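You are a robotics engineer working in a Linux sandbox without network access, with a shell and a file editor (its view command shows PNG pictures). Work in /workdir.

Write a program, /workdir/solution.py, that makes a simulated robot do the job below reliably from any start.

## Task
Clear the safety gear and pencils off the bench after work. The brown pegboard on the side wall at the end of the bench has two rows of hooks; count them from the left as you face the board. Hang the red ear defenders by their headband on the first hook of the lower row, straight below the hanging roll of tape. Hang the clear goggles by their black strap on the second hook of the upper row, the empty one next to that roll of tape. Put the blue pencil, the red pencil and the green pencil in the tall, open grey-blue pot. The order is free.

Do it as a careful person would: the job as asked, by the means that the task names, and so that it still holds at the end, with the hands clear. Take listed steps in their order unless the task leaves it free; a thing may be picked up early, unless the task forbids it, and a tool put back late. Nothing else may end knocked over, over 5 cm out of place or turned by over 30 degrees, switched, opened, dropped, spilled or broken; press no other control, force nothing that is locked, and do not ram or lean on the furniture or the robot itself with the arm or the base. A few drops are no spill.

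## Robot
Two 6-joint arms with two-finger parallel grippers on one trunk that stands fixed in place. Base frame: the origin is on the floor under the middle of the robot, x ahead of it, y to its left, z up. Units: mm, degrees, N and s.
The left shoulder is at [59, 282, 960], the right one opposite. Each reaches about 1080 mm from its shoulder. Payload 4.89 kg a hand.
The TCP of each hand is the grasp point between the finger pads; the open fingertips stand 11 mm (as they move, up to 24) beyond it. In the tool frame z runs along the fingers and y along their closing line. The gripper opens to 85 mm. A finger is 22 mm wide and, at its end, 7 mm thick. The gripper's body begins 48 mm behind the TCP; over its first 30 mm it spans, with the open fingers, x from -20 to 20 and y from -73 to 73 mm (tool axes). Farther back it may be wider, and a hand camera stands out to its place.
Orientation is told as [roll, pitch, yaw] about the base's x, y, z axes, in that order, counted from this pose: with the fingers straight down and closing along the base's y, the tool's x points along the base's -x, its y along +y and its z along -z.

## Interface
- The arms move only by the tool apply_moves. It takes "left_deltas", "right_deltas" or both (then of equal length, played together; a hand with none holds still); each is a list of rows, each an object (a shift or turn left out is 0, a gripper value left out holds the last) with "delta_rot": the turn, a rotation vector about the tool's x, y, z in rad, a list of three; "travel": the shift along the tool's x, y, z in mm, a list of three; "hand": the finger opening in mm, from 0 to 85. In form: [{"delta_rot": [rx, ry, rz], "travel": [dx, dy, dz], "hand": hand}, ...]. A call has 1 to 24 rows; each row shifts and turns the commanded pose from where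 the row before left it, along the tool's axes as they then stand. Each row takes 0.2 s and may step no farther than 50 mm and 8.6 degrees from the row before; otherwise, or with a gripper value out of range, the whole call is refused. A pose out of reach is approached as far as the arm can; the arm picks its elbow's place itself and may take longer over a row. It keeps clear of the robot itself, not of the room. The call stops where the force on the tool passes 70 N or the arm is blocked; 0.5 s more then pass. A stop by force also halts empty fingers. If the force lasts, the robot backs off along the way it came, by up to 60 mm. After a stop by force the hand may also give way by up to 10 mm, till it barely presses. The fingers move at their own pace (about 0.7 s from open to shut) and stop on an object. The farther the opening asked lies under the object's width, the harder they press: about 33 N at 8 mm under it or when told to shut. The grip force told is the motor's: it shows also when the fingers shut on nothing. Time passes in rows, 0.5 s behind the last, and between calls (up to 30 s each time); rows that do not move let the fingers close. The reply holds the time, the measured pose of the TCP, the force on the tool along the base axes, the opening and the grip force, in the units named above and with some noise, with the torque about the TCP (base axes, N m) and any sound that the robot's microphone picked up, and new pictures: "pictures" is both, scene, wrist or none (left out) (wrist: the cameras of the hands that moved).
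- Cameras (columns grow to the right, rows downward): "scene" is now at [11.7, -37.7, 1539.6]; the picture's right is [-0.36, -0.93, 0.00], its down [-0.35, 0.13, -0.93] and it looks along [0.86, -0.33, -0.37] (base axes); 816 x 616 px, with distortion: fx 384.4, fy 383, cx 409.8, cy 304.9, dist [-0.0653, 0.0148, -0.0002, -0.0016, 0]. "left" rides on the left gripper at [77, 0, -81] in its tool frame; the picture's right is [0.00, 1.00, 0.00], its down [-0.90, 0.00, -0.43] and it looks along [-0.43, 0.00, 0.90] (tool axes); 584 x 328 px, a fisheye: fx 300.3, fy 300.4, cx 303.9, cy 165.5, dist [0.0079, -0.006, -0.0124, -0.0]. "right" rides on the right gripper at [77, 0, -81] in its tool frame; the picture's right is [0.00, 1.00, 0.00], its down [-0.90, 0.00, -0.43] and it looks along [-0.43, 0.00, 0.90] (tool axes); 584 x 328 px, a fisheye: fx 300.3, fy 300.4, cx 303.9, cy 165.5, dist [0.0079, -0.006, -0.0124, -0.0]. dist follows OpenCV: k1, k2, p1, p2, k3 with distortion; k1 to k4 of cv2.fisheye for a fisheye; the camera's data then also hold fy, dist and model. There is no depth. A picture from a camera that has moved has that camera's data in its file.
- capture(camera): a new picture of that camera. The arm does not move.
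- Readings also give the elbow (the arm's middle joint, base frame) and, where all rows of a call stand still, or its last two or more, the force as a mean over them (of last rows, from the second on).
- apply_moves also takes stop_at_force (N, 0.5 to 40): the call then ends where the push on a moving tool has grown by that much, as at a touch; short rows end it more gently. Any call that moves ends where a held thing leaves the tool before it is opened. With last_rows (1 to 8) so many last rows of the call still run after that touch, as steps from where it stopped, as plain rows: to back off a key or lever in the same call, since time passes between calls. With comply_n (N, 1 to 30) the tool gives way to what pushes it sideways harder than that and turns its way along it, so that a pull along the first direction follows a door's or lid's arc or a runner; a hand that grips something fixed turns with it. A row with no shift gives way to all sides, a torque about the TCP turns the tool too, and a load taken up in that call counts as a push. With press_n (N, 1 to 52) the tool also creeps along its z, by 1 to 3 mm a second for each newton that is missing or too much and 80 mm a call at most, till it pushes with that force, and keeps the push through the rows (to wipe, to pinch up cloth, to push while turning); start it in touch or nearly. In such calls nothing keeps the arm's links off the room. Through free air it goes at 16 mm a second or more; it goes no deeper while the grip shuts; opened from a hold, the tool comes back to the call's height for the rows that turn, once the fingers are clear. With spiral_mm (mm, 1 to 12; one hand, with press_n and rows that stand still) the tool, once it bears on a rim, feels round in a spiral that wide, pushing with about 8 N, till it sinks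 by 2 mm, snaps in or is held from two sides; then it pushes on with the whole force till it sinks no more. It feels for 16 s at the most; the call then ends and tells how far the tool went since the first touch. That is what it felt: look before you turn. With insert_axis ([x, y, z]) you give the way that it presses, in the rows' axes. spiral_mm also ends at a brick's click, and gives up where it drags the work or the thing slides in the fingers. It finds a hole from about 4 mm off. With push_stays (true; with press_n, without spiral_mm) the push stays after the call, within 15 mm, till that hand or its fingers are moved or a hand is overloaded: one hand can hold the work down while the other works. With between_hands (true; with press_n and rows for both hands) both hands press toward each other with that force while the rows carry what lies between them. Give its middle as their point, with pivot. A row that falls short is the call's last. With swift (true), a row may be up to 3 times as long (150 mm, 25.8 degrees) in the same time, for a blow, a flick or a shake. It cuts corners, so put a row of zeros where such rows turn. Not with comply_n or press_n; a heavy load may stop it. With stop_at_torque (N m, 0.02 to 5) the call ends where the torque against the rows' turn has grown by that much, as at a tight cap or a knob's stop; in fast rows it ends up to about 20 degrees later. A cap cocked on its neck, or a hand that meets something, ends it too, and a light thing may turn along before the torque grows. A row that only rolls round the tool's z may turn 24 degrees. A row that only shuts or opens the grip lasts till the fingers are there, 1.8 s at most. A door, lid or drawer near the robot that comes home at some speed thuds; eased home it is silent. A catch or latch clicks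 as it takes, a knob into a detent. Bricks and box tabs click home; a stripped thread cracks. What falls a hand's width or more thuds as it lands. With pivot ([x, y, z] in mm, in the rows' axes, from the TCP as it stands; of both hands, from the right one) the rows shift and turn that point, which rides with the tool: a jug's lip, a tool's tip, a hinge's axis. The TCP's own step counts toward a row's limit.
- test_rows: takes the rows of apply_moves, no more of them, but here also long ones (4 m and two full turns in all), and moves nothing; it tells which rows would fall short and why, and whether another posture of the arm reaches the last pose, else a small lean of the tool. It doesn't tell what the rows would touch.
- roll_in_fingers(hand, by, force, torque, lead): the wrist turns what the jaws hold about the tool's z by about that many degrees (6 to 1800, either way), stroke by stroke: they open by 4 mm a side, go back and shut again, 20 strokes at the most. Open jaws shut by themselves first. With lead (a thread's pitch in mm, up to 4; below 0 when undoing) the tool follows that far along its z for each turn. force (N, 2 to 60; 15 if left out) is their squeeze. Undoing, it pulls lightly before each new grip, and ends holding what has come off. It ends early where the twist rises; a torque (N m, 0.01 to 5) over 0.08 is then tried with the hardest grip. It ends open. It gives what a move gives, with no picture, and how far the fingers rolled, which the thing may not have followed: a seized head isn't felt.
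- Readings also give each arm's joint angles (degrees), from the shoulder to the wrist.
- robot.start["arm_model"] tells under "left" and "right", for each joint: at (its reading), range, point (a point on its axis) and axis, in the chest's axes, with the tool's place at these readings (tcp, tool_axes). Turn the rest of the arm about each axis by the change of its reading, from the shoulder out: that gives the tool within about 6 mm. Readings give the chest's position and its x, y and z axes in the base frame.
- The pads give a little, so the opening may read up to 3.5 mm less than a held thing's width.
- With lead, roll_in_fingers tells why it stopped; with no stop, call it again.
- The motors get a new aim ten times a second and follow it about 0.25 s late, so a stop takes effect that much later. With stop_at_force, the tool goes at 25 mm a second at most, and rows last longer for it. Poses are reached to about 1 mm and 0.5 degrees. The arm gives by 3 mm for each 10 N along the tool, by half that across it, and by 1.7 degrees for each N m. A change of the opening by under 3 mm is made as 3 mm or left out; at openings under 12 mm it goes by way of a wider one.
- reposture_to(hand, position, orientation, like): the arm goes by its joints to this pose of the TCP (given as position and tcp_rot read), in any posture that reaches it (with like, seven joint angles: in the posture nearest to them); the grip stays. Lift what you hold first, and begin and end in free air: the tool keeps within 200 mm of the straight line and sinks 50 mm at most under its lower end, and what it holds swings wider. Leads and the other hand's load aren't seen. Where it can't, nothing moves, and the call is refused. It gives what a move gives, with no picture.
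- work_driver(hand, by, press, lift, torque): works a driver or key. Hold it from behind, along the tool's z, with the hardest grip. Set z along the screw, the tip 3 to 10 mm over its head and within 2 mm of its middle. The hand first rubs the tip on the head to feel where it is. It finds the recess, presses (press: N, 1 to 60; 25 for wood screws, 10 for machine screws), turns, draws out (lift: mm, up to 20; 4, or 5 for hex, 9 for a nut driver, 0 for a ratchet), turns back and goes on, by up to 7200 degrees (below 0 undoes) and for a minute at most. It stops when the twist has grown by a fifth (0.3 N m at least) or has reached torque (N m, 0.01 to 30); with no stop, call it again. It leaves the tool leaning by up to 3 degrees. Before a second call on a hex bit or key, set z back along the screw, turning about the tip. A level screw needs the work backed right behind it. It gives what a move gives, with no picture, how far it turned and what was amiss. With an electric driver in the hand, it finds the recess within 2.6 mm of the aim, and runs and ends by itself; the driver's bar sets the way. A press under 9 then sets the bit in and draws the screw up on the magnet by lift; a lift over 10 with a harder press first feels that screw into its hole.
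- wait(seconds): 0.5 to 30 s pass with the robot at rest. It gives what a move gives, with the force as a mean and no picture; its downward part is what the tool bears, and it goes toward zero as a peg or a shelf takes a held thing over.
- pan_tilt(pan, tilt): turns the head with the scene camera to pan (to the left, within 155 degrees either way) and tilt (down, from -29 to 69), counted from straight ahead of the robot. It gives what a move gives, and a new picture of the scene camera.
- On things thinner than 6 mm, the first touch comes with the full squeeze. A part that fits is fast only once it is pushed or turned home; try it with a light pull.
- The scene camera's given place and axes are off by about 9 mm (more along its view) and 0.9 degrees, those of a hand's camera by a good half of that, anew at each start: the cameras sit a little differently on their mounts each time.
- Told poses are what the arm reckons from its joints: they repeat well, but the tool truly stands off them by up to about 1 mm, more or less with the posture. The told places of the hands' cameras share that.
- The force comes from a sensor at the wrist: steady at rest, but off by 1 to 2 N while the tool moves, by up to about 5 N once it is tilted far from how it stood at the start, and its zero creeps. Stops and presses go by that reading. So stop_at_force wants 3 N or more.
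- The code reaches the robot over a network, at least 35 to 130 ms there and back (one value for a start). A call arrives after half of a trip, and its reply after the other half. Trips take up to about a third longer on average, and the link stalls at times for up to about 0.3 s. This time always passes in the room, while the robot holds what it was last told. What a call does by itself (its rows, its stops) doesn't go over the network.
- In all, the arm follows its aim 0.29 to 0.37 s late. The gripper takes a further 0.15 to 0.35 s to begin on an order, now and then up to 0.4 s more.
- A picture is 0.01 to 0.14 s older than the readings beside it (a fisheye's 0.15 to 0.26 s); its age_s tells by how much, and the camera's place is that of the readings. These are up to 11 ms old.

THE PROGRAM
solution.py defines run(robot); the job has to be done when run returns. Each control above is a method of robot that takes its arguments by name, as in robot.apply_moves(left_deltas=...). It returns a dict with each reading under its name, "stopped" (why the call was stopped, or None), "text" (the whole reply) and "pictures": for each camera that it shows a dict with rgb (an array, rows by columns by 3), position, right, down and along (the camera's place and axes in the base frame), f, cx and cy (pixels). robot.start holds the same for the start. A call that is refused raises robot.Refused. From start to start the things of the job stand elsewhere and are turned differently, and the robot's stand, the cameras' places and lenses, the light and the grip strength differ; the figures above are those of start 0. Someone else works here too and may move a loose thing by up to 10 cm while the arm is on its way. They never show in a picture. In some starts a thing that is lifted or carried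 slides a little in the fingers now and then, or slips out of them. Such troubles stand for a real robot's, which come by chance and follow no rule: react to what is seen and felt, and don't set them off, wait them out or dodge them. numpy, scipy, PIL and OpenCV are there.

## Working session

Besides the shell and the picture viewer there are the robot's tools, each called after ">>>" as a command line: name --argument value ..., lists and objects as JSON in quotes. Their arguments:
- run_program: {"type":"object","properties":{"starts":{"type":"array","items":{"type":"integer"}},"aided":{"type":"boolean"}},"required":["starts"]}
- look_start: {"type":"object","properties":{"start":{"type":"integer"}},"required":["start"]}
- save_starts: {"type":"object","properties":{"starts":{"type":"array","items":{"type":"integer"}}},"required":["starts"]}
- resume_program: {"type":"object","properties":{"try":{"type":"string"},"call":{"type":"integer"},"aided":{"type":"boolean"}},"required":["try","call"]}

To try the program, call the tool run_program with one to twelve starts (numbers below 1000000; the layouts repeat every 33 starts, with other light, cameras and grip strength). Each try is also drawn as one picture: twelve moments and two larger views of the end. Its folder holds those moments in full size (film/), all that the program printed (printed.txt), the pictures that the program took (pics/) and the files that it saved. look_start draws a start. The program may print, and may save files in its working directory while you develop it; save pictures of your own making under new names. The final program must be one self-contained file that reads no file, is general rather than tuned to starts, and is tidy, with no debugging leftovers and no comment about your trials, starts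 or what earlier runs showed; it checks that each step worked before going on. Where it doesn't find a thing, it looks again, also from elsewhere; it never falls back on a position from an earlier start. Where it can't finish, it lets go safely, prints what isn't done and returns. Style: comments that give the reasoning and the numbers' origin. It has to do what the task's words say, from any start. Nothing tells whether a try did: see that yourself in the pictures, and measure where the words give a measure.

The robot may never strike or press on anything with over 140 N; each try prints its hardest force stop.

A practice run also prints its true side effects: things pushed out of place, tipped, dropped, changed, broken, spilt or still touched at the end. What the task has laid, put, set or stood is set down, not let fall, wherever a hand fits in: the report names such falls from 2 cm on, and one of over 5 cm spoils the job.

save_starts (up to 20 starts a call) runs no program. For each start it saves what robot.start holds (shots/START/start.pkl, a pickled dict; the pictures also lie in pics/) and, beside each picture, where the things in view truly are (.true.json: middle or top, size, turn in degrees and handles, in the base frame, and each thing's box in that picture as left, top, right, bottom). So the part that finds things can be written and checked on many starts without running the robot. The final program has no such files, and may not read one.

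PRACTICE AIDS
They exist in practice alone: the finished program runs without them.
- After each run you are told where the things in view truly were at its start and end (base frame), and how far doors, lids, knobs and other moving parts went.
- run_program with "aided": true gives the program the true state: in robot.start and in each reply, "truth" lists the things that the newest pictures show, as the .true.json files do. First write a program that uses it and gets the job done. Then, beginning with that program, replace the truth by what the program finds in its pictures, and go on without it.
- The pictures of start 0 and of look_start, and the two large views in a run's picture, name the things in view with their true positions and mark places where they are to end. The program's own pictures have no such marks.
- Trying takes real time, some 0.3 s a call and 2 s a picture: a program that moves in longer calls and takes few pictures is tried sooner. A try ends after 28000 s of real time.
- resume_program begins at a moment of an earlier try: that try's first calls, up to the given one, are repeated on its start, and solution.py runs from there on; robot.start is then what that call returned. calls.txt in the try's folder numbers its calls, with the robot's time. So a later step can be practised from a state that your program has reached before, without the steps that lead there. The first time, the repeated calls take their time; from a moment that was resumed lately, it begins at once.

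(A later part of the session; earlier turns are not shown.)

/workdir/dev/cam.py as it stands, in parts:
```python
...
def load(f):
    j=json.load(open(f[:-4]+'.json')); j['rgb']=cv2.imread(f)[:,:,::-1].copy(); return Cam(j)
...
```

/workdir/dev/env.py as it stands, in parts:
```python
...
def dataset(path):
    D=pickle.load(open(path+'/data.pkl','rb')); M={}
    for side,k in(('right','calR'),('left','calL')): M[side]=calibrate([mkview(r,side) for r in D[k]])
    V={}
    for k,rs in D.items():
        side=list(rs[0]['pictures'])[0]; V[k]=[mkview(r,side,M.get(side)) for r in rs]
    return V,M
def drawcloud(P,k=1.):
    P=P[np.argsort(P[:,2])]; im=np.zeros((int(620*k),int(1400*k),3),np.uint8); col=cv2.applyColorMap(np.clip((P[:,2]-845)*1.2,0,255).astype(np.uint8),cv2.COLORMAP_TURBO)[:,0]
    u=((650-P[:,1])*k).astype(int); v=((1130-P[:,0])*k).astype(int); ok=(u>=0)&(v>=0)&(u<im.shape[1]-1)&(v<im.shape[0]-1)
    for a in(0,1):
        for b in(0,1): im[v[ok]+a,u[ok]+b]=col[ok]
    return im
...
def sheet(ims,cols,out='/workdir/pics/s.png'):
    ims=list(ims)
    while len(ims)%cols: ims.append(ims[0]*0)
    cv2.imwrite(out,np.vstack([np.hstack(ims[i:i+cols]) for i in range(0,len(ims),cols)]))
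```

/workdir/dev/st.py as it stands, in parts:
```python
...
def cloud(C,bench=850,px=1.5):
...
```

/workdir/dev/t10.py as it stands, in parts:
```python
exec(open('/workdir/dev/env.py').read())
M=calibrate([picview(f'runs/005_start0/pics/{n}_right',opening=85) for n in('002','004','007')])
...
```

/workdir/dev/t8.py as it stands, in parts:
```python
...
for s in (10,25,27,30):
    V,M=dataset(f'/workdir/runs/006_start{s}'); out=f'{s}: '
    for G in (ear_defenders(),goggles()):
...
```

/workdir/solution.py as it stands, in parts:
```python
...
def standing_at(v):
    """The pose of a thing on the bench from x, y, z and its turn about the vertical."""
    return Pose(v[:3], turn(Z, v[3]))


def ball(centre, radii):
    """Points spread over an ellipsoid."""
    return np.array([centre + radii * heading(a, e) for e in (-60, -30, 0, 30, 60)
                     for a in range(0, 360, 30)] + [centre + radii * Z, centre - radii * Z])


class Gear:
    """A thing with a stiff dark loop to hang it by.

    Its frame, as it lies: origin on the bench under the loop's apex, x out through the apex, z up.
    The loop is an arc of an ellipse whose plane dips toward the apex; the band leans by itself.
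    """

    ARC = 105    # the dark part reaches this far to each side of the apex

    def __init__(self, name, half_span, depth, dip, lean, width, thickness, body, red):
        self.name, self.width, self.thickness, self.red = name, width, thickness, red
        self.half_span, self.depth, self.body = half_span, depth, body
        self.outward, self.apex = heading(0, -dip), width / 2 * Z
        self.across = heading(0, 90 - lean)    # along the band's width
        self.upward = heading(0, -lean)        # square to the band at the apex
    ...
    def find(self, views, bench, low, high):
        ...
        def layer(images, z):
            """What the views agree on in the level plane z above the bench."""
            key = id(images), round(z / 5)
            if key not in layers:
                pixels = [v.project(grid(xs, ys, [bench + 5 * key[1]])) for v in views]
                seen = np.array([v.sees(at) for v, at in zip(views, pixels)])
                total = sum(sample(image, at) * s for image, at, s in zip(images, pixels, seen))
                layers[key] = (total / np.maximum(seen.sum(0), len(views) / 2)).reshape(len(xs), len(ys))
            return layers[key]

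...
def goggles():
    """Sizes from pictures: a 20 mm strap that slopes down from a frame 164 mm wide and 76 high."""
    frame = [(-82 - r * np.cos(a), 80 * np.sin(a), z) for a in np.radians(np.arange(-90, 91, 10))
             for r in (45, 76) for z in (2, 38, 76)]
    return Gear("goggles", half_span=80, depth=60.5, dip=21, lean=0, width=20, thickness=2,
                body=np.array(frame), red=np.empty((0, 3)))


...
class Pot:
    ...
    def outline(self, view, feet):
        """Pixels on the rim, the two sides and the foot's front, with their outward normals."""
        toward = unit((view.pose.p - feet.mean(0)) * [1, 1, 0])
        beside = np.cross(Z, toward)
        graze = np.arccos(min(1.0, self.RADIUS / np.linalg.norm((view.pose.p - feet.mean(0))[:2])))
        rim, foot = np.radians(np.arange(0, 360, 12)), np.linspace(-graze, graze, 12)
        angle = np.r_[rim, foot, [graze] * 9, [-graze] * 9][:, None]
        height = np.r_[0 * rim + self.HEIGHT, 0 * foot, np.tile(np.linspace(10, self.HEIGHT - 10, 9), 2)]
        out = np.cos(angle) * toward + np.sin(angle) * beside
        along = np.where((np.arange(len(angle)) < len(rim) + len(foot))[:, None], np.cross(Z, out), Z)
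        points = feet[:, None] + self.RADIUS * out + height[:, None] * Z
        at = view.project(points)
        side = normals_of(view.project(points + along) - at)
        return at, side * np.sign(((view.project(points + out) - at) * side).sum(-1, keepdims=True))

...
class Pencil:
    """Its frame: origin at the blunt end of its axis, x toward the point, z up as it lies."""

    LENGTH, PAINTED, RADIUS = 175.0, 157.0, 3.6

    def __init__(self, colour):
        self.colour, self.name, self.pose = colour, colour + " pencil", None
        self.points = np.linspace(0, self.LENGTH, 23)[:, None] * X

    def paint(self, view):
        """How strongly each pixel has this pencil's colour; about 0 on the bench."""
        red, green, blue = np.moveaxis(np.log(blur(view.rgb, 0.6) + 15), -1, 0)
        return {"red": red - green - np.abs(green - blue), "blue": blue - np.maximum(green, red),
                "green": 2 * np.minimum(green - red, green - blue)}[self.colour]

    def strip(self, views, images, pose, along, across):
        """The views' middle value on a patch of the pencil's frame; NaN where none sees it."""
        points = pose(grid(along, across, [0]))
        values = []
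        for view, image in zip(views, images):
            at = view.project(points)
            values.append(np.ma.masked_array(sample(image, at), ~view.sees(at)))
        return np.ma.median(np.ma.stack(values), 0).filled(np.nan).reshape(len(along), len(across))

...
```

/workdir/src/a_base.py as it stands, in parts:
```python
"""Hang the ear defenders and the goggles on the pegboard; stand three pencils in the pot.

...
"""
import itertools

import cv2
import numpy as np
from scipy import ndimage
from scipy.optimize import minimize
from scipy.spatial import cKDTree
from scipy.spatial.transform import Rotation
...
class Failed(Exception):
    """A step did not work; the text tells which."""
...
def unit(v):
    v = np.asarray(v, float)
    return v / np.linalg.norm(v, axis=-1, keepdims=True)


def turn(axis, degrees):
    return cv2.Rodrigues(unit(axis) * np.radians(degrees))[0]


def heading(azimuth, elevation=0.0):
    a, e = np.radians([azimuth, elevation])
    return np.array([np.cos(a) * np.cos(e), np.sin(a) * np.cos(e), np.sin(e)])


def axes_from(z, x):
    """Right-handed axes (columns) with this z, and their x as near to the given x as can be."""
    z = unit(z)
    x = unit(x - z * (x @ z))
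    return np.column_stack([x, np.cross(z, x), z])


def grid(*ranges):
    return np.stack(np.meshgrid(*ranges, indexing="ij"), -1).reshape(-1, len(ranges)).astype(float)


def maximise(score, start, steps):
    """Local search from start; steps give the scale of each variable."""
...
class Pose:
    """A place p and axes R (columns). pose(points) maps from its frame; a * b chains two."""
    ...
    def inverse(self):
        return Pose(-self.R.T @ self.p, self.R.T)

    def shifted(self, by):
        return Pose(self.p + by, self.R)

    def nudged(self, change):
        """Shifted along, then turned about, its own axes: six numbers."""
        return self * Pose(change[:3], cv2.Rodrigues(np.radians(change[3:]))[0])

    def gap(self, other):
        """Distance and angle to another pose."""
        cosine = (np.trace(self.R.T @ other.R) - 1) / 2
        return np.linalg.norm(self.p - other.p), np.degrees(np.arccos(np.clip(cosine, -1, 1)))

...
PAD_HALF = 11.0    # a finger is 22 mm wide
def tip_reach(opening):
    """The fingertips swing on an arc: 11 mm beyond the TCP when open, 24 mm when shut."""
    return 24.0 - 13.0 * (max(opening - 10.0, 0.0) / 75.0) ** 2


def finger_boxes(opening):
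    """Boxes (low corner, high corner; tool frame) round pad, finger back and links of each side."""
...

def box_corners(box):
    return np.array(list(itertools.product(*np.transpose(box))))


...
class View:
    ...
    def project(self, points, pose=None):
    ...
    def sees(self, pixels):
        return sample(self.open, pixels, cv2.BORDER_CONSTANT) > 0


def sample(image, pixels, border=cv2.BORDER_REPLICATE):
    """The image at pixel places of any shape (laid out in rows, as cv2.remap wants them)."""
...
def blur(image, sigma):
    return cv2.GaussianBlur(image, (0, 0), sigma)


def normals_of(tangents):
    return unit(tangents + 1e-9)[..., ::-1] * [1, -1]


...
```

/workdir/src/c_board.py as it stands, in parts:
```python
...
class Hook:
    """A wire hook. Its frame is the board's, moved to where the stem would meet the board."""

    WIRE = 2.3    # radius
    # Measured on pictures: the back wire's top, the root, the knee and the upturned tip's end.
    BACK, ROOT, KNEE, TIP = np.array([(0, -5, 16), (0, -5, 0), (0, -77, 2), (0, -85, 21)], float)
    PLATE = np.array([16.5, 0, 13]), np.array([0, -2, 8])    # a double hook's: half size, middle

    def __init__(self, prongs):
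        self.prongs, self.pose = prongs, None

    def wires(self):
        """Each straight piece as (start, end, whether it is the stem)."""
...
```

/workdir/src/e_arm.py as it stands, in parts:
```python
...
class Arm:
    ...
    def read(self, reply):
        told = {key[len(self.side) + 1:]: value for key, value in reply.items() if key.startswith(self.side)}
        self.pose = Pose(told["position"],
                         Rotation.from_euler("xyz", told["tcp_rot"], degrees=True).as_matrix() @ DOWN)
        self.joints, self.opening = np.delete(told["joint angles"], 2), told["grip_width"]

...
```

View /workdir/pics/s.png

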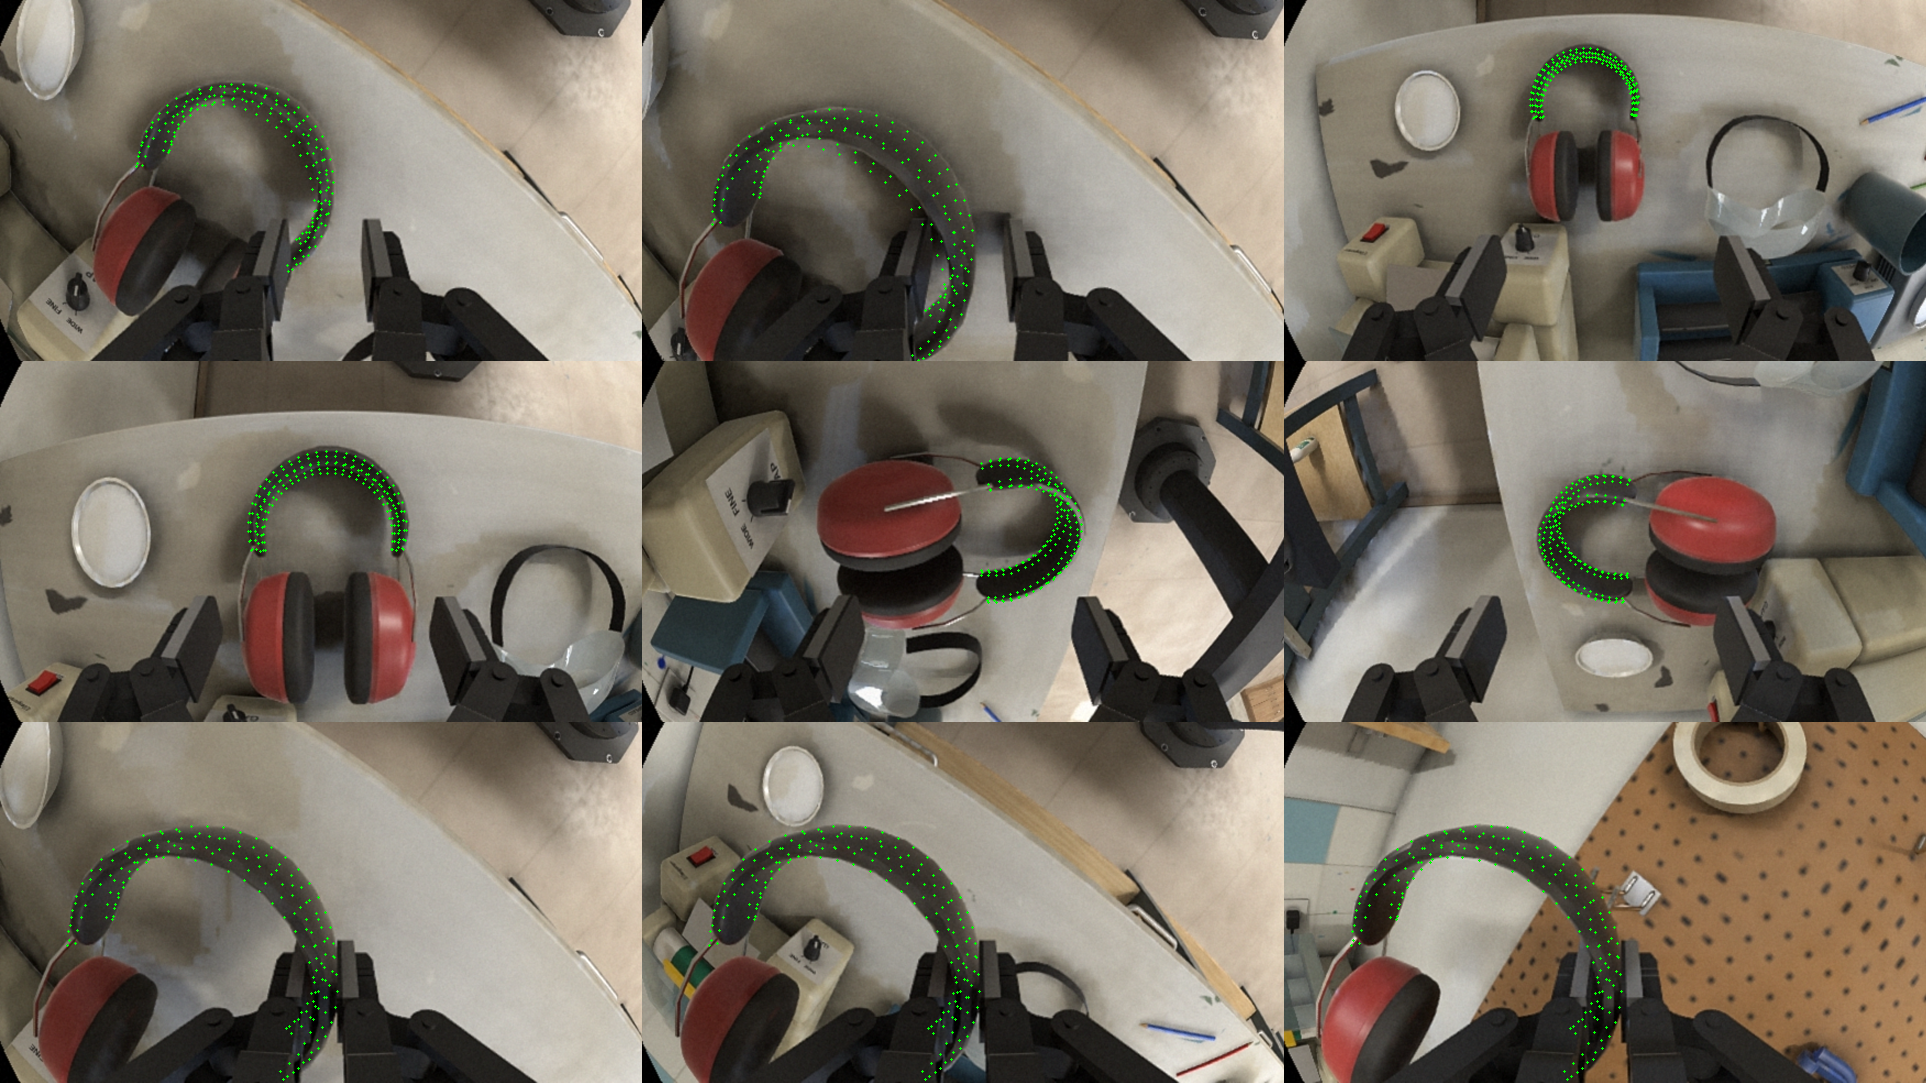

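```bash
cd /workdir; python - <<'E'
import re
a=open('src/a_base.py').read()
a=a.replace('''def box_corners(box):
    return np.array(list(itertools.product(*np.transpose(box))))
''','''# Behind the palm, from pictures: the round wrist (three boxes), a housing and the camera's stalk.
WRIST_BOXES = np.array([((-39, -20, -242), (39, 20, -78)), ((-20, -39, -242), (20, 39, -78)),
                        ((-31, -31, -242), (31, 31, -78)), ((-62, -18, -115), (-30, 18, -78)),
                        ((35, -16, -116), (100, 16, -72))], float)


def hand_boxes(opening):
    return np.vstack([finger_boxes(opening), WRIST_BOXES])


def box_corners(boxes):
    """The eight corners of each box, in one list."""
    low, high = np.reshape(boxes, (-1, 2, 1, 3)).swapaxes(0, 1)
    return (low + (high - low) * grid([0, 1], [0, 1], [0, 1])).reshape(-1, 3)


def hand_gap(points, tool, opening, far=40.0):
    """The least distance, up to far, from the points to the hand; below 0 if one is inside it."""
    boxes, local = hand_boxes(opening), tool.inverse()(points)
    local = local[((local > boxes.min((0, 1)) - far) & (local < boxes.max((0, 1)) + far)).all(1)]
    beyond = np.abs(local[:, None] - boxes.mean(1)) - np.ptp(boxes, axis=1) / 2
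    return (np.linalg.norm(np.maximum(beyond, 0), axis=2) + np.minimum(beyond.max(2), 0)).min(initial=far)
''').replace("import itertools\n\n","import itertools\nfrom collections import namedtuple\n\n")
open('src/a_base.py','w').write(a)
E
cat > src/d_things.py <<'E'


# ---------------------------------------------------------------- the things to clear away
# Each has a name, a pose and points on its surface (own frame). find() searches the bench between
# two corners, refit() corrects the pose from a close view; both keep the old pose and return False
# if the thing is not there.

def standing_at(v):
    """The pose of a thing on the bench from x, y, z and its turn about the vertical."""
    return Pose(v[:3], turn(Z, v[3]))


def ball(centre, radii):
    """Points spread over an ellipsoid."""
    return centre + radii * np.array([heading(a, e) for e in range(-80, 81, 20) for a in range(0, 360, 18)])


class Gear:
    """A thing with a stiff dark loop to hang it by.

    Its frame, as it lies: origin on the bench under the loop's apex, x out through the apex, z up.
    The loop is an arc of an ellipse whose plane dips toward the apex; the band leans by itself
    and thins toward its ends.
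    """

    ARC = 105    # the dark part reaches this far to each side of the apex

    def __init__(self, name, half_span, depth, dip, lean, width, thickness, body, red, holds):
        self.name, self.pose, self.red, self.holds = name, None, red, holds
        self.half_span, self.depth, self.thickness = half_span, depth, thickness
        self.outward, self.apex = heading(0, -dip), width / 2 * Z
        self.across = heading(0, 90 - lean)    # along the band's width
        self.upward = heading(0, -lean)        # square to the band at the apex
        angles = np.linspace(-self.ARC, self.ARC, 31)
        self.line = np.array([self.middle(a) for a in angles])
        self.normals = np.array([self.normal(a) for a in angles])
        thick = self.normals * np.maximum(thickness * (1 - 0.55 * (angles / self.ARC) ** 2), 2)[:, None]
        outline = np.array([(1, 0.8), (0, 1), (-1, 0.8), (-1, -0.8), (0, -1), (1, -0.8)]) / 2
        self.sections = (self.line[:, None] + outline[:, :1] * thick[:, None]
                         + outline[:, 1:] * width * self.across)
        self.body, self.points = body, np.vstack([self.sections.reshape(-1, 3), body])

    def middle(self, angle):
        c, s, _ = heading(angle)
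        return self.apex + self.depth * (c - 1) * self.outward + self.half_span * s * Y

    def normal(self, angle):
        c, s, _ = heading(angle)
        return unit(c / (self.depth * self.outward @ self.upward) * self.upward + s / self.half_span * Y)

    def grips(self):
        """Ways to pinch the band from above, as (tool pose in own frame, opening, cost).

        The fingers sit well to one side of the apex, which has to stay free for the hook. The
        camera is on the apex's side; the hand may lean in the pads' plane.
        """
        for side, (rank, angle), lean in itertools.product((-1, 1), enumerate(self.holds), (12, 0, 24, -12, -24)):
            to_apex = -side * np.cross(self.across, self.normal(side * angle))
            R = axes_from(-self.across, to_apex) @ turn(Y, lean)
            grip = Pose(self.middle(side * angle) - 6 * R[:, 2], R)
            lowest = min(grip(box_corners(finger_boxes(opening)))[:, 2].min() for opening in (0, 30))
            for opening in (30, 22):    # the fingertips stay 3 mm over the bench
                yield (grip.shifted(max(0, 3 - lowest) * self.across), opening,
                       0.3 * rank + (abs(lean - 6) / 25) ** 2 + (30 - opening) / 10)

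    def hanging(self, hook, yaw, lift=0.0, out=49.0):
        """Its pose with the apex lift above the hook's stem and out from the board, turned by yaw.

        It hangs 8 degrees off the plane it lay in, which puts its weight under the apex.
        """
        R = turn(Z, yaw) @ np.column_stack([Z, -X, -Y]) @ turn(Y, -8)
        return hook.pose * Pose([0, -out, Hook.BED + self.thickness / 2 + lift] - R @ self.apex, R)

    def contrast(self, views, shades, pose, reach):
        """How much lighter it is just outside both outlines of the loop, on average over the part
        in view: 0.3 to 0.8 at the right pose, under 0.2 elsewhere."""
        total = count = 0.0
        for view, shade in zip(views, shades):
            at = view.project(pose(self.sections))
            middle = at.mean(1)
            side = normals_of(np.gradient(middle, axis=0))
            spread = ((at - middle[:, None]) * side[:, None]).sum(2)
            low, high = spread.min(1), spread.max(1)
            inset = np.minimum(reach, (high - low) / 2)
            probes = middle + np.array([low - reach, low + inset, high + reach, high - inset])[..., None] * side
            a, b, c, d = sample(shade, probes)
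            seen = view.sees(probes).all(0)
            total, count = total + (np.tanh(2 * (a - b)) + np.tanh(2 * (c - d))) @ seen / 2, count + seen.sum()
        return total / max(count, 14)

    def fit(self, views, posed, spread, starts=None):
        """Fits the loop's outline, coarse to fine. posed(v) is the pose for the variables v, which
        are expected within spread of 0. Returns the pose and its contrast."""
        spread = np.asarray(spread, float)
        best = None
        for sigma, reach in ((2.5, 4.0), (1.3, 2.2), (0.7, 1.4)):
            shades = [blur(v.shade, sigma) for v in views]

            def score(v):
                return self.contrast(views, shades, posed(v), reach) - 0.02 * ((v / spread) ** 2).sum()

            if best is None:
                best = 0 * spread if starts is None else max(starts, key=score)
            best, _ = maximise(score, best, spread * sigma / 8)
        return posed(best), self.contrast(views, shades, posed(best), reach)

    def lying_fit(self, views, pose):
        # Turning about the loop's own middle keeps the turn and the shifts apart in the search.
        hub = Pose(-self.depth * X, np.eye(3))
        return self.fit(views, lambda v: (pose * hub).nudged(np.r_[v[:2], 0, 0, 0, v[2]]) * hub.inverse(),
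                        [12, 12, 7], grid(np.arange(-9, 10, 3), np.arange(-9, 10, 3), [0]))

    def refit(self, views):
        pose, score = self.lying_fit(views, self.pose)
        print("   refit", self.name, round(score, 2), np.round(pose.gap(self.pose), 1))
        if score > 0.24:
            self.pose = pose
        return score > 0.24

    def held_fit(self, view, held):
        """Where it now sits in the tool frame; it may have slid or turned between the pads."""
        pinch = Pose(8 * Z, np.eye(3))
        pose, score = self.fit([view], lambda v: view.tool * pinch.nudged(v) * pinch.inverse() * held,
                               [5, 2, 6, 4, 14, 8],
                               grid([0], [0], [-6, 0, 6, 12], [0], np.arange(-39, 40, 3), np.arange(-12, 13, 3)))
        print("   held", self.name, round(score, 2), np.round((view.tool.inverse() * pose).gap(held), 1))
        if score < 0.3:
            raise Failed("the loop is not seen in the hand")
        return view.tool.inverse() * pose

    def hangs_on(self, hook, yaw, view):
        """Whether the view shows the loop at rest on the hook."""
        apex = Pose(self.apex, np.eye(3))
        hung = self.hanging(hook, yaw) * apex
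        _, score = self.fit([view], lambda v: hung.nudged(v) * apex.inverse(), [3, 8, 10, 10, 8, 8],
                            grid([-3, 0, 3], [-6, 0, 6], [-10, 0, 10], [-10, 0, 10], [-6, 0, 6], [-5, 0, 5]))
        print("   hangs", self.name, round(score, 2))
        return score > 0.25

    def find(self, views, bench, low, high):
        cell, margin = 4.0, 220
        xs, ys = (np.arange(a - margin, b + margin, cell) for a, b in zip(low, high))
        disc = cv2.getStructuringElement(cv2.MORPH_ELLIPSE, (25, 25))
        darks = [np.minimum(blur(cv2.morphologyEx(v.shade, cv2.MORPH_BLACKHAT, disc), 1.0), 0.6) for v in views]
        reds = [np.clip(np.log((v.rgb[..., 0] + 10) / (v.rgb[..., 1] + 10)) - 0.2, 0, 0.6) for v in views]
        layers = {}

        def layer(images, z):
            """What the views agree on in the level plane z above the bench."""
            key = id(images), round(z / 5)
            if key not in layers:
                pixels = [v.project(grid(xs, ys, [bench + 5 * key[1]])) for v in views]
                seen = np.array([v.sees(at) for v, at in zip(views, pixels)])
                total = sum(sample(image, at) * s for image, at, s in zip(images, pixels, seen))
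                layers[key] = (total / np.maximum(seen.sum(0), len(views) / 2)).reshape(len(xs), len(ys))
            return layers[key]

        # Dark on the loop and not dark beside it; red on the cups. That gives about 0.5 each.
        probes = [(darks, self.line, 1.0), (darks, self.line + 22 * self.normals, -0.35),
                  (darks, self.line - 22 * self.normals, -0.35)]
        if len(self.red):
            probes.append((reds, self.red, 1.0))
        pad, found = int(margin / cell), []
        for yaw in range(0, 360, 5):
            score = 0.0
            for images, points, weight in probes:
                for point in points @ turn(Z, yaw).T:
                    i, j = np.round(point[:2] / cell).astype(int) + pad
                    score = score + weight / len(points) * layer(images, point[2])[
                        i:i + len(xs) - 2 * pad, j:j + len(ys) - 2 * pad]
            i, j = np.unravel_index(score.argmax(), score.shape)
            found.append((score.max(), xs[i + pad], ys[j + pad], yaw))
        rough, x, y, yaw = max(found)
        pose, score = self.lying_fit(views, standing_at([x, y, bench, yaw]))
        # The cups vouch for the headband; the strap has only its own, sharper, outline.
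        there = rough > 0.68 if len(self.red) else rough > 0.3 and score > 0.4
        print("   find", self.name, round(rough, 2), round(score, 2), there)
        if there:
            self.pose = pose
        return there


def ear_defenders():
    """Sizes from pictures: a padded band on a 107 mm circle, and two cups 100 x 56 x 82 mm."""
    cups = [ball(np.array([-138, y, 42]), np.array([50, 28, 41])) for y in (-34, 34)]
    return Gear("ear defenders", half_span=54, depth=53, dip=10, lean=10, width=34, thickness=9,
                body=np.vstack(cups), red=grid([-160, -138, -116], [-42, 42], [58]), holds=(57, 66, 76))


def goggles():
    """Sizes from pictures: a 20 mm strap that slopes down from a frame 164 mm wide and 76 high."""
    frame = [np.array([-82, 0, z]) - [depth, 80, 0] * heading(a)
             for a in range(-90, 91, 6) for depth in (45, 76) for z in (2, 20, 38, 57, 76)]
    return Gear("goggles", half_span=80, depth=60.5, dip=21, lean=0, width=20, thickness=2,
                body=np.array(frame), red=np.empty((0, 3)), holds=(52, 42, 64))


class Pot:
    """Its frame: origin at the middle of its foot."""

    RADIUS, HEIGHT, FLOOR = 50.0, 140.0, 6.0

    def __init__(self):
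        self.name, self.pose = "pot", None
        self.points = np.array([self.RADIUS * heading(a) + z * Z for a in range(0, 360, 8)
                                for z in np.linspace(0, self.HEIGHT, 18)])

    def outline(self, view, feet):
        """Pixels on the rim, the two sides and the foot's front, with their outward normals."""
        toward = unit((view.pose.p - feet.mean(0)) * [1, 1, 0])
        beside = np.cross(Z, toward)
        graze = np.arccos(min(1.0, self.RADIUS / np.linalg.norm((view.pose.p - feet.mean(0))[:2])))
        rim, foot = np.radians(np.arange(0, 360, 12)), np.linspace(-graze, graze, 12)
        angle = np.r_[rim, foot, [graze] * 9, [-graze] * 9][:, None]
        height = np.r_[0 * rim + self.HEIGHT, 0 * foot, np.tile(np.linspace(10, self.HEIGHT - 10, 9), 2)]
        out = np.cos(angle) * toward + np.sin(angle) * beside
        along = np.where((np.arange(len(angle)) < len(rim) + len(foot))[:, None], np.cross(Z, out), Z)
        points = feet[:, None] + self.RADIUS * out + height[:, None] * Z
        at = view.project(points)
        side = normals_of(view.project(points + along) - at)
        return at, side * np.sign(((view.project(points + out) - at) * side).sum(-1, keepdims=True))

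    def scores(self, views, images, feet, reach):
        """Outline contrast of any sign, times the share of the inside that has the pot's colour:
        0.5 or more on the pot, up to 0.3 on the machines."""
        core = np.array([r * heading(a) + z * Z for r, a in ((0, 0), (32, 0), (32, 90), (32, 180), (32, 270))
                         for z in (20, 55, 90, 125)])
        total, weight = 0.0, 0.0
        for view, (colour, match) in zip(views, images):
            at, out = self.outline(view, feet)
            seen, inside = view.sees(at), view.project(feet[:, None] + core)
            step = np.linalg.norm(sample(colour, at + reach * out) - sample(colour, at - reach * out), axis=-1)
            shown = view.sees(inside)
            share = (sample(match, inside) * shown).sum(1) / np.maximum(shown.sum(1), 1)
            total, weight = total + (np.tanh(2 * step) * seen).sum(1) * share, weight + seen.sum(1)
        return total / np.maximum(weight, 40 * max(1, len(views) / 3))

    def find(self, views, bench, low, high):
        def images(sigma):
            for view in views:
                colour = blur(np.log(view.rgb + 10), sigma)
                # Grey-blue: clearly more blue than red, but less so than the machines' paint.
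                blue = colour[..., 2] - colour[..., 0]
                yield colour, np.clip(np.minimum(blue - 0.02, 0.85 - blue) / 0.12, 0, 1)

        rough, sharp = list(images(1.6)), list(images(0.7))
        feet = grid(np.arange(low[0], high[0], 4), np.arange(low[1], high[1], 4), [bench])
        # The outline depends a little on where the pot stands, so it is scored patch by patch.
        patch = (feet[:, 0] // 80) * 1000 + feet[:, 1] // 80
        score = np.empty(len(feet))
        for key in np.unique(patch):
            score[patch == key] = self.scores(views, rough, feet[patch == key], 2.5)
        best, top = maximise(lambda v: self.scores(views, sharp, np.r_[v, bench][None], 1.3)[0],
                             feet[score.argmax(), :2], np.array([2, 2]))
        print("   find pot", round(top, 2), best.round(1))
        if top > 0.38:
            self.pose = standing_at([*best, bench, 0])
        return top > 0.38

    def refit(self, views):
        foot = self.pose.p
        return self.find(views, foot[2], foot - 120, foot + 120)


class Pencil:
    """Its frame: origin at the blunt end of its axis, x toward the point, z up as it lies."""

    LENGTH, PAINTED, RADIUS = 175.0, 157.0, 3.6

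    def __init__(self, colour):
        self.colour, self.name, self.pose = colour, colour + " pencil", None
        self.points = grid(np.linspace(0, self.LENGTH, 36), [-self.RADIUS, self.RADIUS], [1])
        self.body = np.empty((0, 3))    # no part of it is in the way of its own grips

    def grips(self):
        """Ways to pinch it near an end, as (tool pose in own frame, opening, cost).

        The pot is only 35 mm shorter than the pencil, so the nearer the end, the lower it can be
        set down. The camera is on the free end's side. Leaning away from that end keeps the wrist
        high at the pot; a roll about the pencil gets the hand past a tall neighbour.
        """
        for (at, yaw, cost), lean, roll, opening in itertools.product(
                ((13, 0, 0), (148, 180, 0.8), (28, 0, 1.5), (133, 180, 3)),
                (14, 3, 26), (0, -10, 10, -18, 18), (22, 16)):
            R = turn(Z, yaw) @ turn(X, roll) @ axes_from(-Z, X) @ turn(Y, lean)
            # The pads meet the pencil at their lowest corner when they lean, else at their middle.
            meet = np.array([-min(PAD_HALF - 4, lean / 2), 0, tip_reach(7) - 3])
            grip = Pose(at * X - R @ meet, R)
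            lowest = grip(box_corners(finger_boxes(7)))[:, 2].min() + self.RADIUS
            yield (grip.shifted((lowest - 1) / -R[2, 2] * R[:, 2]), opening,
                   cost + ((lean - 14) / 18) ** 2 + (roll / 12) ** 2 + (22 - opening) / 8)

    def ends(self, held):
        """The gripped end and the free end, in the tool frame."""
        return sorted(held([0 * X, self.LENGTH * X]), key=np.linalg.norm)

    def upright(self, held, end, azimuth, tilt):
        """The tool pose that puts the free end at end, with the hand pointing along the azimuth
        and the pencil's top tilted that way."""
        top, foot = self.ends(held)
        R = (axes_from(-heading(azimuth, 90 - tilt), heading(azimuth))
             @ axes_from(foot - top, np.cross(foot - top, Y)).T)
        return Pose(end - R @ foot, R)

    def paint(self, view):
        """How strongly each pixel has this pencil's colour; about 0 on the bench."""
        red, green, blue = np.moveaxis(np.log(blur(view.rgb, 0.6) + 15), -1, 0)
        return {"red": red - green - np.abs(green - blue), "blue": blue - np.maximum(green, red),
                "green": 2 * np.minimum(green - red, green - blue)}[self.colour]

    def strip(self, views, images, pose, along, across):
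        """The views' middle value on a patch of the pencil's frame; NaN where none sees it."""
        points = pose(grid(along, across, [0]))
        values = []
        for view, image in zip(views, images):
            at = view.project(points)
            values.append(np.ma.masked_array(sample(image, at), ~view.sees(at)))
        return np.ma.median(np.ma.stack(values), 0).filled(np.nan).reshape(len(along), len(across))

    def aligned(self, views, pose):
        """The pose with its axis on the streak of paint and its ends on the paint's ends; None
        unless most of the length in view is painted."""
        paints = [self.paint(v) for v in views]
        along, across = np.arange(-30, self.PAINTED + 31, 1.0), np.arange(-14, 14.1, 0.5)
        body = (along > 8) & (along < self.PAINTED - 8)
        for _ in range(3):
            patch = self.strip(views, paints, pose, along, across)
            seen = np.isfinite(patch).all(1)
            if (seen & body).sum() < 30:
                return None
            patch = np.nan_to_num(patch)
            patch -= np.percentile(patch, 25, axis=1, keepdims=True)
            peak = patch.max(1)
            level = max(np.median(peak[seen & body]), 0.2)
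            rows = seen & body & (peak > 0.5 * level)
            if rows.sum() < 25:
                return None
            weight = np.clip(patch[rows] - 0.6 * peak[rows, None], 0, None)
            slope, offset = np.polyfit(along[rows], weight @ across / weight.sum(1), 1)
            pose = pose * standing_at([0, offset, 0, np.degrees(np.arctan(slope))])
        # Slide a bar of the painted length along the axis; what is hidden counts neither way.
        painted = np.clip(patch[:, np.abs(across) < 2].mean(1) / level - 0.5, -0.5, 0.5) * seen
        slides = np.arange(-28, 29)
        fits = [painted[(along >= s) & (along < s + self.PAINTED)].sum() - 0.01 * abs(s) for s in slides]
        slide = slides[np.argmax(fits)]
        print("   aligned", self.name, round(level, 2), round(rows.sum() / (seen & body).sum(), 2), slide)
        return pose * Pose(slide * X, np.eye(3)) if rows.sum() > 0.8 * (seen & body).sum() and abs(slide) < 28 else None

    def refit(self, views):
        pose = self.aligned(views, self.pose)
        self.pose = pose or self.pose
        return pose is not None

    def find(self, views, bench, low, high):
        """Looks for a thin, long streak of the colour: it scores about 0.3, a paint stain 0.1."""
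        cell = 2.0
        xs, ys = (np.arange(a - 90, b + 90, cell) for a, b in zip(low, high))
        paints = [self.paint(v) for v in views]
        flat = np.nan_to_num(self.strip(views, paints, Pose((bench + self.RADIUS) * Z, np.eye(3)), xs, ys))
        offsets = grid(np.arange(-42, 43), np.arange(-42, 43)) * cell
        found = []
        for yaw in range(0, 180, 3):
            d, n = heading(yaw)[:2], heading(yaw + 90)[:2]
            # A streak stands out on both sides, 10 mm away; a wide patch of the colour does not.
            sides = [cv2.warpAffine(flat, np.column_stack([np.eye(2), s * 10 / cell * n[::-1]]), flat.shape[::-1])
                     for s in (-1, 1)]
            ridge = np.clip(flat - np.maximum(*sides), -0.1, 0.3)
            line = (np.abs(offsets @ d) < self.PAINTED / 2) * np.exp(-(offsets @ n / 2) ** 2)
            score = cv2.filter2D(ridge, -1, (line / line.sum()).reshape(85, 85), borderType=cv2.BORDER_CONSTANT)
            i, j = np.unravel_index(score.argmax(), score.shape)
            found.append((score.max(), xs[i], ys[j], yaw))
        score, x, y, yaw = max(found)
        middle = standing_at([x, y, bench + self.RADIUS, yaw])
        print("   find", self.name, round(score, 2), x, y, yaw)
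        pose = self.aligned(views, middle * Pose(-self.PAINTED / 2 * X, np.eye(3))) if score > 0.16 else None
        if pose is None:
            return False
        # The point is at the end where bare wood, yellower than the bench, follows the paint.
        channel = 1 if self.colour == "red" else 0    # one in which the paint's blur looks least like wood
        woods = [np.log((v.rgb[..., channel] + 15) / (v.rgb[..., 2] + 15)) for v in views]

        def wood(end):
            patch = self.strip(views, woods, end, self.PAINTED + np.arange(4, 12), [-8, -1, 0, 1, 8])
            return np.nan_to_num(patch[:, 1:4].mean() - patch[:, ::4].mean(), nan=0.04)

        self.pose = max(pose, pose * standing_at([self.PAINTED, 0, 0, 180]), key=wood)
        return True

    def held_fit(self, view, tool, held):
        """Where it now sits in the tool frame, from the other hand's view: it may have turned
        about the pads' closing line. The two arms' poses may disagree by a few mm."""
        top, foot = self.ends(held)
        pinch = Pose(top - (top[0] / (foot - top)[0]) * (foot - top), np.eye(3))
        line = np.linspace(pinch.p, foot, 24)[4:-3]
        paint = self.paint(view)

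        def turned(angle):
            return pinch * Pose(0 * Z, turn(Y, angle)) * pinch.inverse()

        def score(angle, offset):
            at = view.project((tool * turned(angle))(line))
            side = normals_of(at[-1] - at[0])
            middle, left, right = (sample(paint, at + (offset + d) * side) for d in (0, -7, 7))
            return (np.clip(middle - np.maximum(left, right), -0.1, 0.4) * view.sees(at)).mean()

        best = max(grid(np.arange(-70, 70.1, 1), np.arange(-5, 6)), key=lambda v: score(*v) - 1e-3 * abs(v[1]))
        print("   held", self.name, round(score(*best), 2), best)
        if score(*best) < 0.12:
            raise Failed("the pencil is not seen in the hand")
        return turned(best[0]) * held

    def stands_in(self, pot, view):
        """Whether the view shows its paint inside the pot's mouth: 100 square mm of it at least."""
        mouth = pot.pose(np.array([(pot.RADIUS - 7) * heading(a) + pot.HEIGHT * Z for a in range(0, 360, 15)]))
        inside = cv2.fillConvexPoly(np.zeros_like(view.open), view.project(mouth).astype(np.int32), 1) * view.open
        pixel = np.linalg.norm(mouth.mean(0) - view.pose.p) / view.K[0, 0]
        paint = self.paint(view)
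        if not inside.any():
            return False
        area = ((paint - max(np.median(paint[inside > 0]), 0) > 0.25) & (inside > 0)).sum() * pixel ** 2
        print("   in pot", self.name, round(area), round(np.median(paint[inside > 0]), 2))
        return area > 100
E
python - <<'E'
c=open('/workdir/src/c_board.py').read()
c=c.replace('''    WIRE = 2.3    # radius
''','''    WIRE, BED = 2.3, 7.0    # the wire's radius; the height over the root at which a band comes to rest
''')
open('/workdir/src/c_board.py','w').write(c)
E
cat > dev/t11.py <<'E'
exec(open('/workdir/dev/env.py').read())
ims=[]
for s in (10,25,27,30):
    V,M=dataset(f'/workdir/runs/006_start{s}'); P=np.vstack(pickle.load(open(f'/workdir/runs/006_start{s}/cloud.pkl','rb')))
    th=[ear_defenders(),goggles(),Pot(),Pencil('red'),Pencil('green'),Pencil('blue')]
    for t in th[:2]: t.find(V['right'],850,(520,-680),(980,100))
    for t in th[2:]: t.find(V['left'],850,(540,-250),(950,520))
    P=P[P[:,2]>862]; known=np.vstack([t.pose(t.points) for t in th])
    P=P[cKDTree(known).query(P)[0]>15]
    cells=np.unique(np.round(P/6),axis=0)*6
    n=cKDTree(cells).query_ball_point(cells,22,return_length=True)
    print(len(cells),[(n>=k).sum() for k in(8,12,16,24)])
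    pickle.dump((P,[t.pose for t in th][0].p),open(f'/tmp/c{s}.pkl','wb'))
    ims+=[drawcloud(cells,.65),drawcloud(cells[n>=16],.65)]
sheet(ims,2)
E
python dev/t11.py
```

```text
   find ear defenders 0.98 0.46 True
   find goggles 0.49 0.78 True
   find pot 0.59 [844.9  28.2]
   find red pencil 0.29 706.0 36.0 81
   aligned red pencil 0.98 1.0 -1
   find green pencil 0.29 832.0 214.0 54
   aligned green pencil 0.56 1.0 -1
   find blue pencil 0.29 636.0 108.0 96
   aligned blue pencil 0.68 1.0 0
19642 [np.int64(19273), np.int64(18942), np.int64(18502), np.int64(17624)]
   find ear defenders 0.96 0.46 True
   find goggles 0.45 0.68 True
   find pot 0.62 [852.5  33.7]
   find red pencil 0.3 720.0 36.0 90
   aligned red pencil 0.94 1.0 1
   find green pencil 0.29 754.0 84.0 84
   aligned green pencil 0.6 1.0 2
   find blue pencil 0.3 650.0 -94.0 99
   aligned blue pencil 0.66 1.0 0
19201 [np.int64(18863), np.int64(18587), np.int64(18097), np.int64(17097)]
   find ear defenders 0.99 0.47 True
   find goggles 0.46 0.71 True
   find pot 0.55 [763.  -30.3]
   find red pencil 0.3 618.0 2.0 117
   aligned red pencil 0.89 1.0 1
   find green pencil 0.28 796.0 370.0 90
   aligned green pencil 0.39 1.0 0
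   find blue pencil 0.29 790.0 74.0 177
   aligned blue pencil 0.58 1.0 1
21927 [np.int64(21636), np.int64(21375), np.int64(21086), np.int64(20109)]
   find ear defenders 0.99 0.47 True
   find goggles 0.45 0.71 True
   find pot 0.58 [ 781.9 -103.9]
   find red pencil 0.3 616.0 32.0 99
   aligned red pencil 0.86 1.0 0
   find green pencil 0.28 804.0 230.0 102
   aligned green pencil 0.48 1.0 1
   find blue pencil 0.29 726.0 148.0 75
   aligned blue pencil 0.57 1.0 2
20723 [np.int64(20367), np.int64(20081), np.int64(19692), np.int64(18709)]
```

View /workdir/pics/s.png

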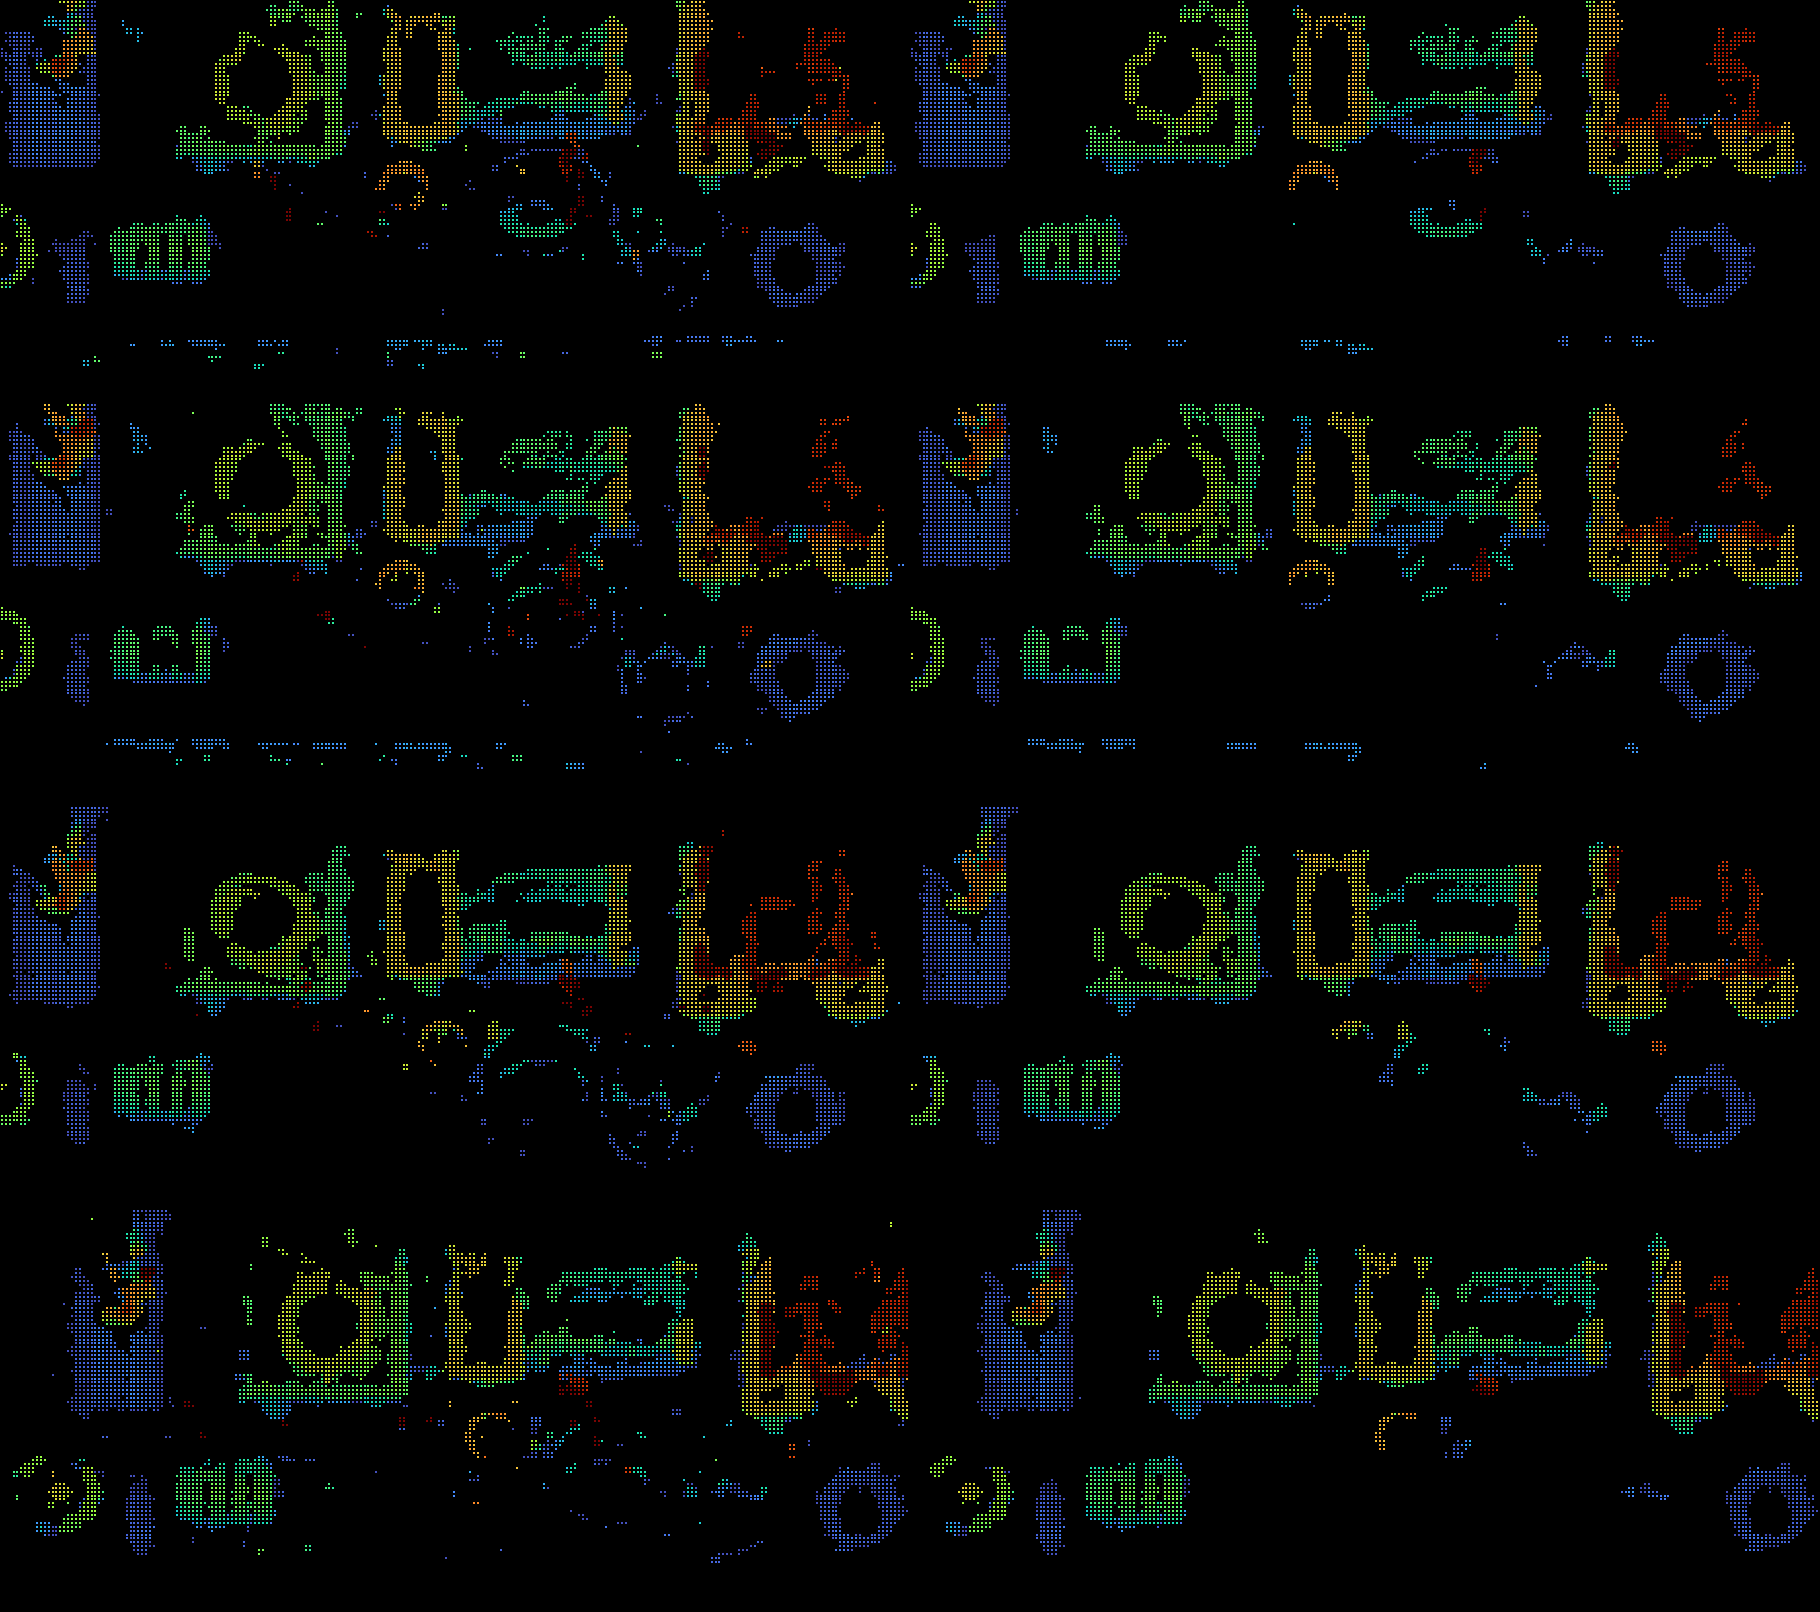

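```bash
cd /workdir; cat >> src/b_map.py <<'E'


def standing_obstacles(points, bench, known):
    """What else stands on the bench, as columns of points 6 mm apart down to its top.

    known lists the point sets of the things that will move; whatever lies over them is dropped.
    So are false matches: clumps that are tiny, or small and afloat.
    """
    points = points[points[:, 2] > bench + 12]
    for shape in known:
        sides = ConvexHull(shape[:, :2]).equations
        points = points[(points[:, :2] @ sides[:, :2].T + sides[:, 2]).max(1) > 8]
    corner = np.r_[points[:, :2].min(0), bench]
    cells = np.unique(np.round((points - corner) / 6).astype(int), axis=0)
    filled = np.zeros(cells.max(0) + 1, bool)
    filled[tuple(cells.T)] = True
    labels, count = ndimage.label(filled, np.ones((3, 3, 3)))
    label = labels[tuple(cells.T)]
    size, lowest = np.bincount(label), ndimage.minimum(cells[:, 2], label, np.arange(count + 1))
    filled[tuple(cells.T)] = ((size > 60) & (lowest < 6) | (size > 200))[label]
    solid = np.maximum.accumulate(filled[..., ::-1], axis=2)[..., ::-1]
    return corner + 6.0 * np.argwhere(solid & ~ndimage.binary_erosion(solid, iterations=2))
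E
sed -i 's/from scipy.spatial import cKDTree/from scipy.spatial import ConvexHull, cKDTree/' src/a_base.py
cat > dev/t11.py <<'E'
exec(open('/workdir/dev/env.py').read())
ims=[]
for s in (10,25,27,30):
    V,M=dataset(f'/workdir/runs/006_start{s}'); P=np.vstack(pickle.load(open(f'/workdir/runs/006_start{s}/cloud.pkl','rb')))
    th=[ear_defenders(),goggles(),Pot(),Pencil('red'),Pencil('green'),Pencil('blue')]
    for t in th[:2]: t.find(V['right'],850,(520,-680),(980,100))
    for t in th[2:]: t.find(V['left'],850,(540,-250),(950,520))
    O=standing_obstacles(P,850,[t.pose(t.points) for t in th]); print(len(O))
    pickle.dump(O,open(f'/workdir/dev/obst{s}.pkl','wb'))
    ims+=[drawcloud(O,.65)]
sheet(ims,2)
E
python dev/t11.py | grep -v '^ '
```

```text
62538
64827
75284
67459
```

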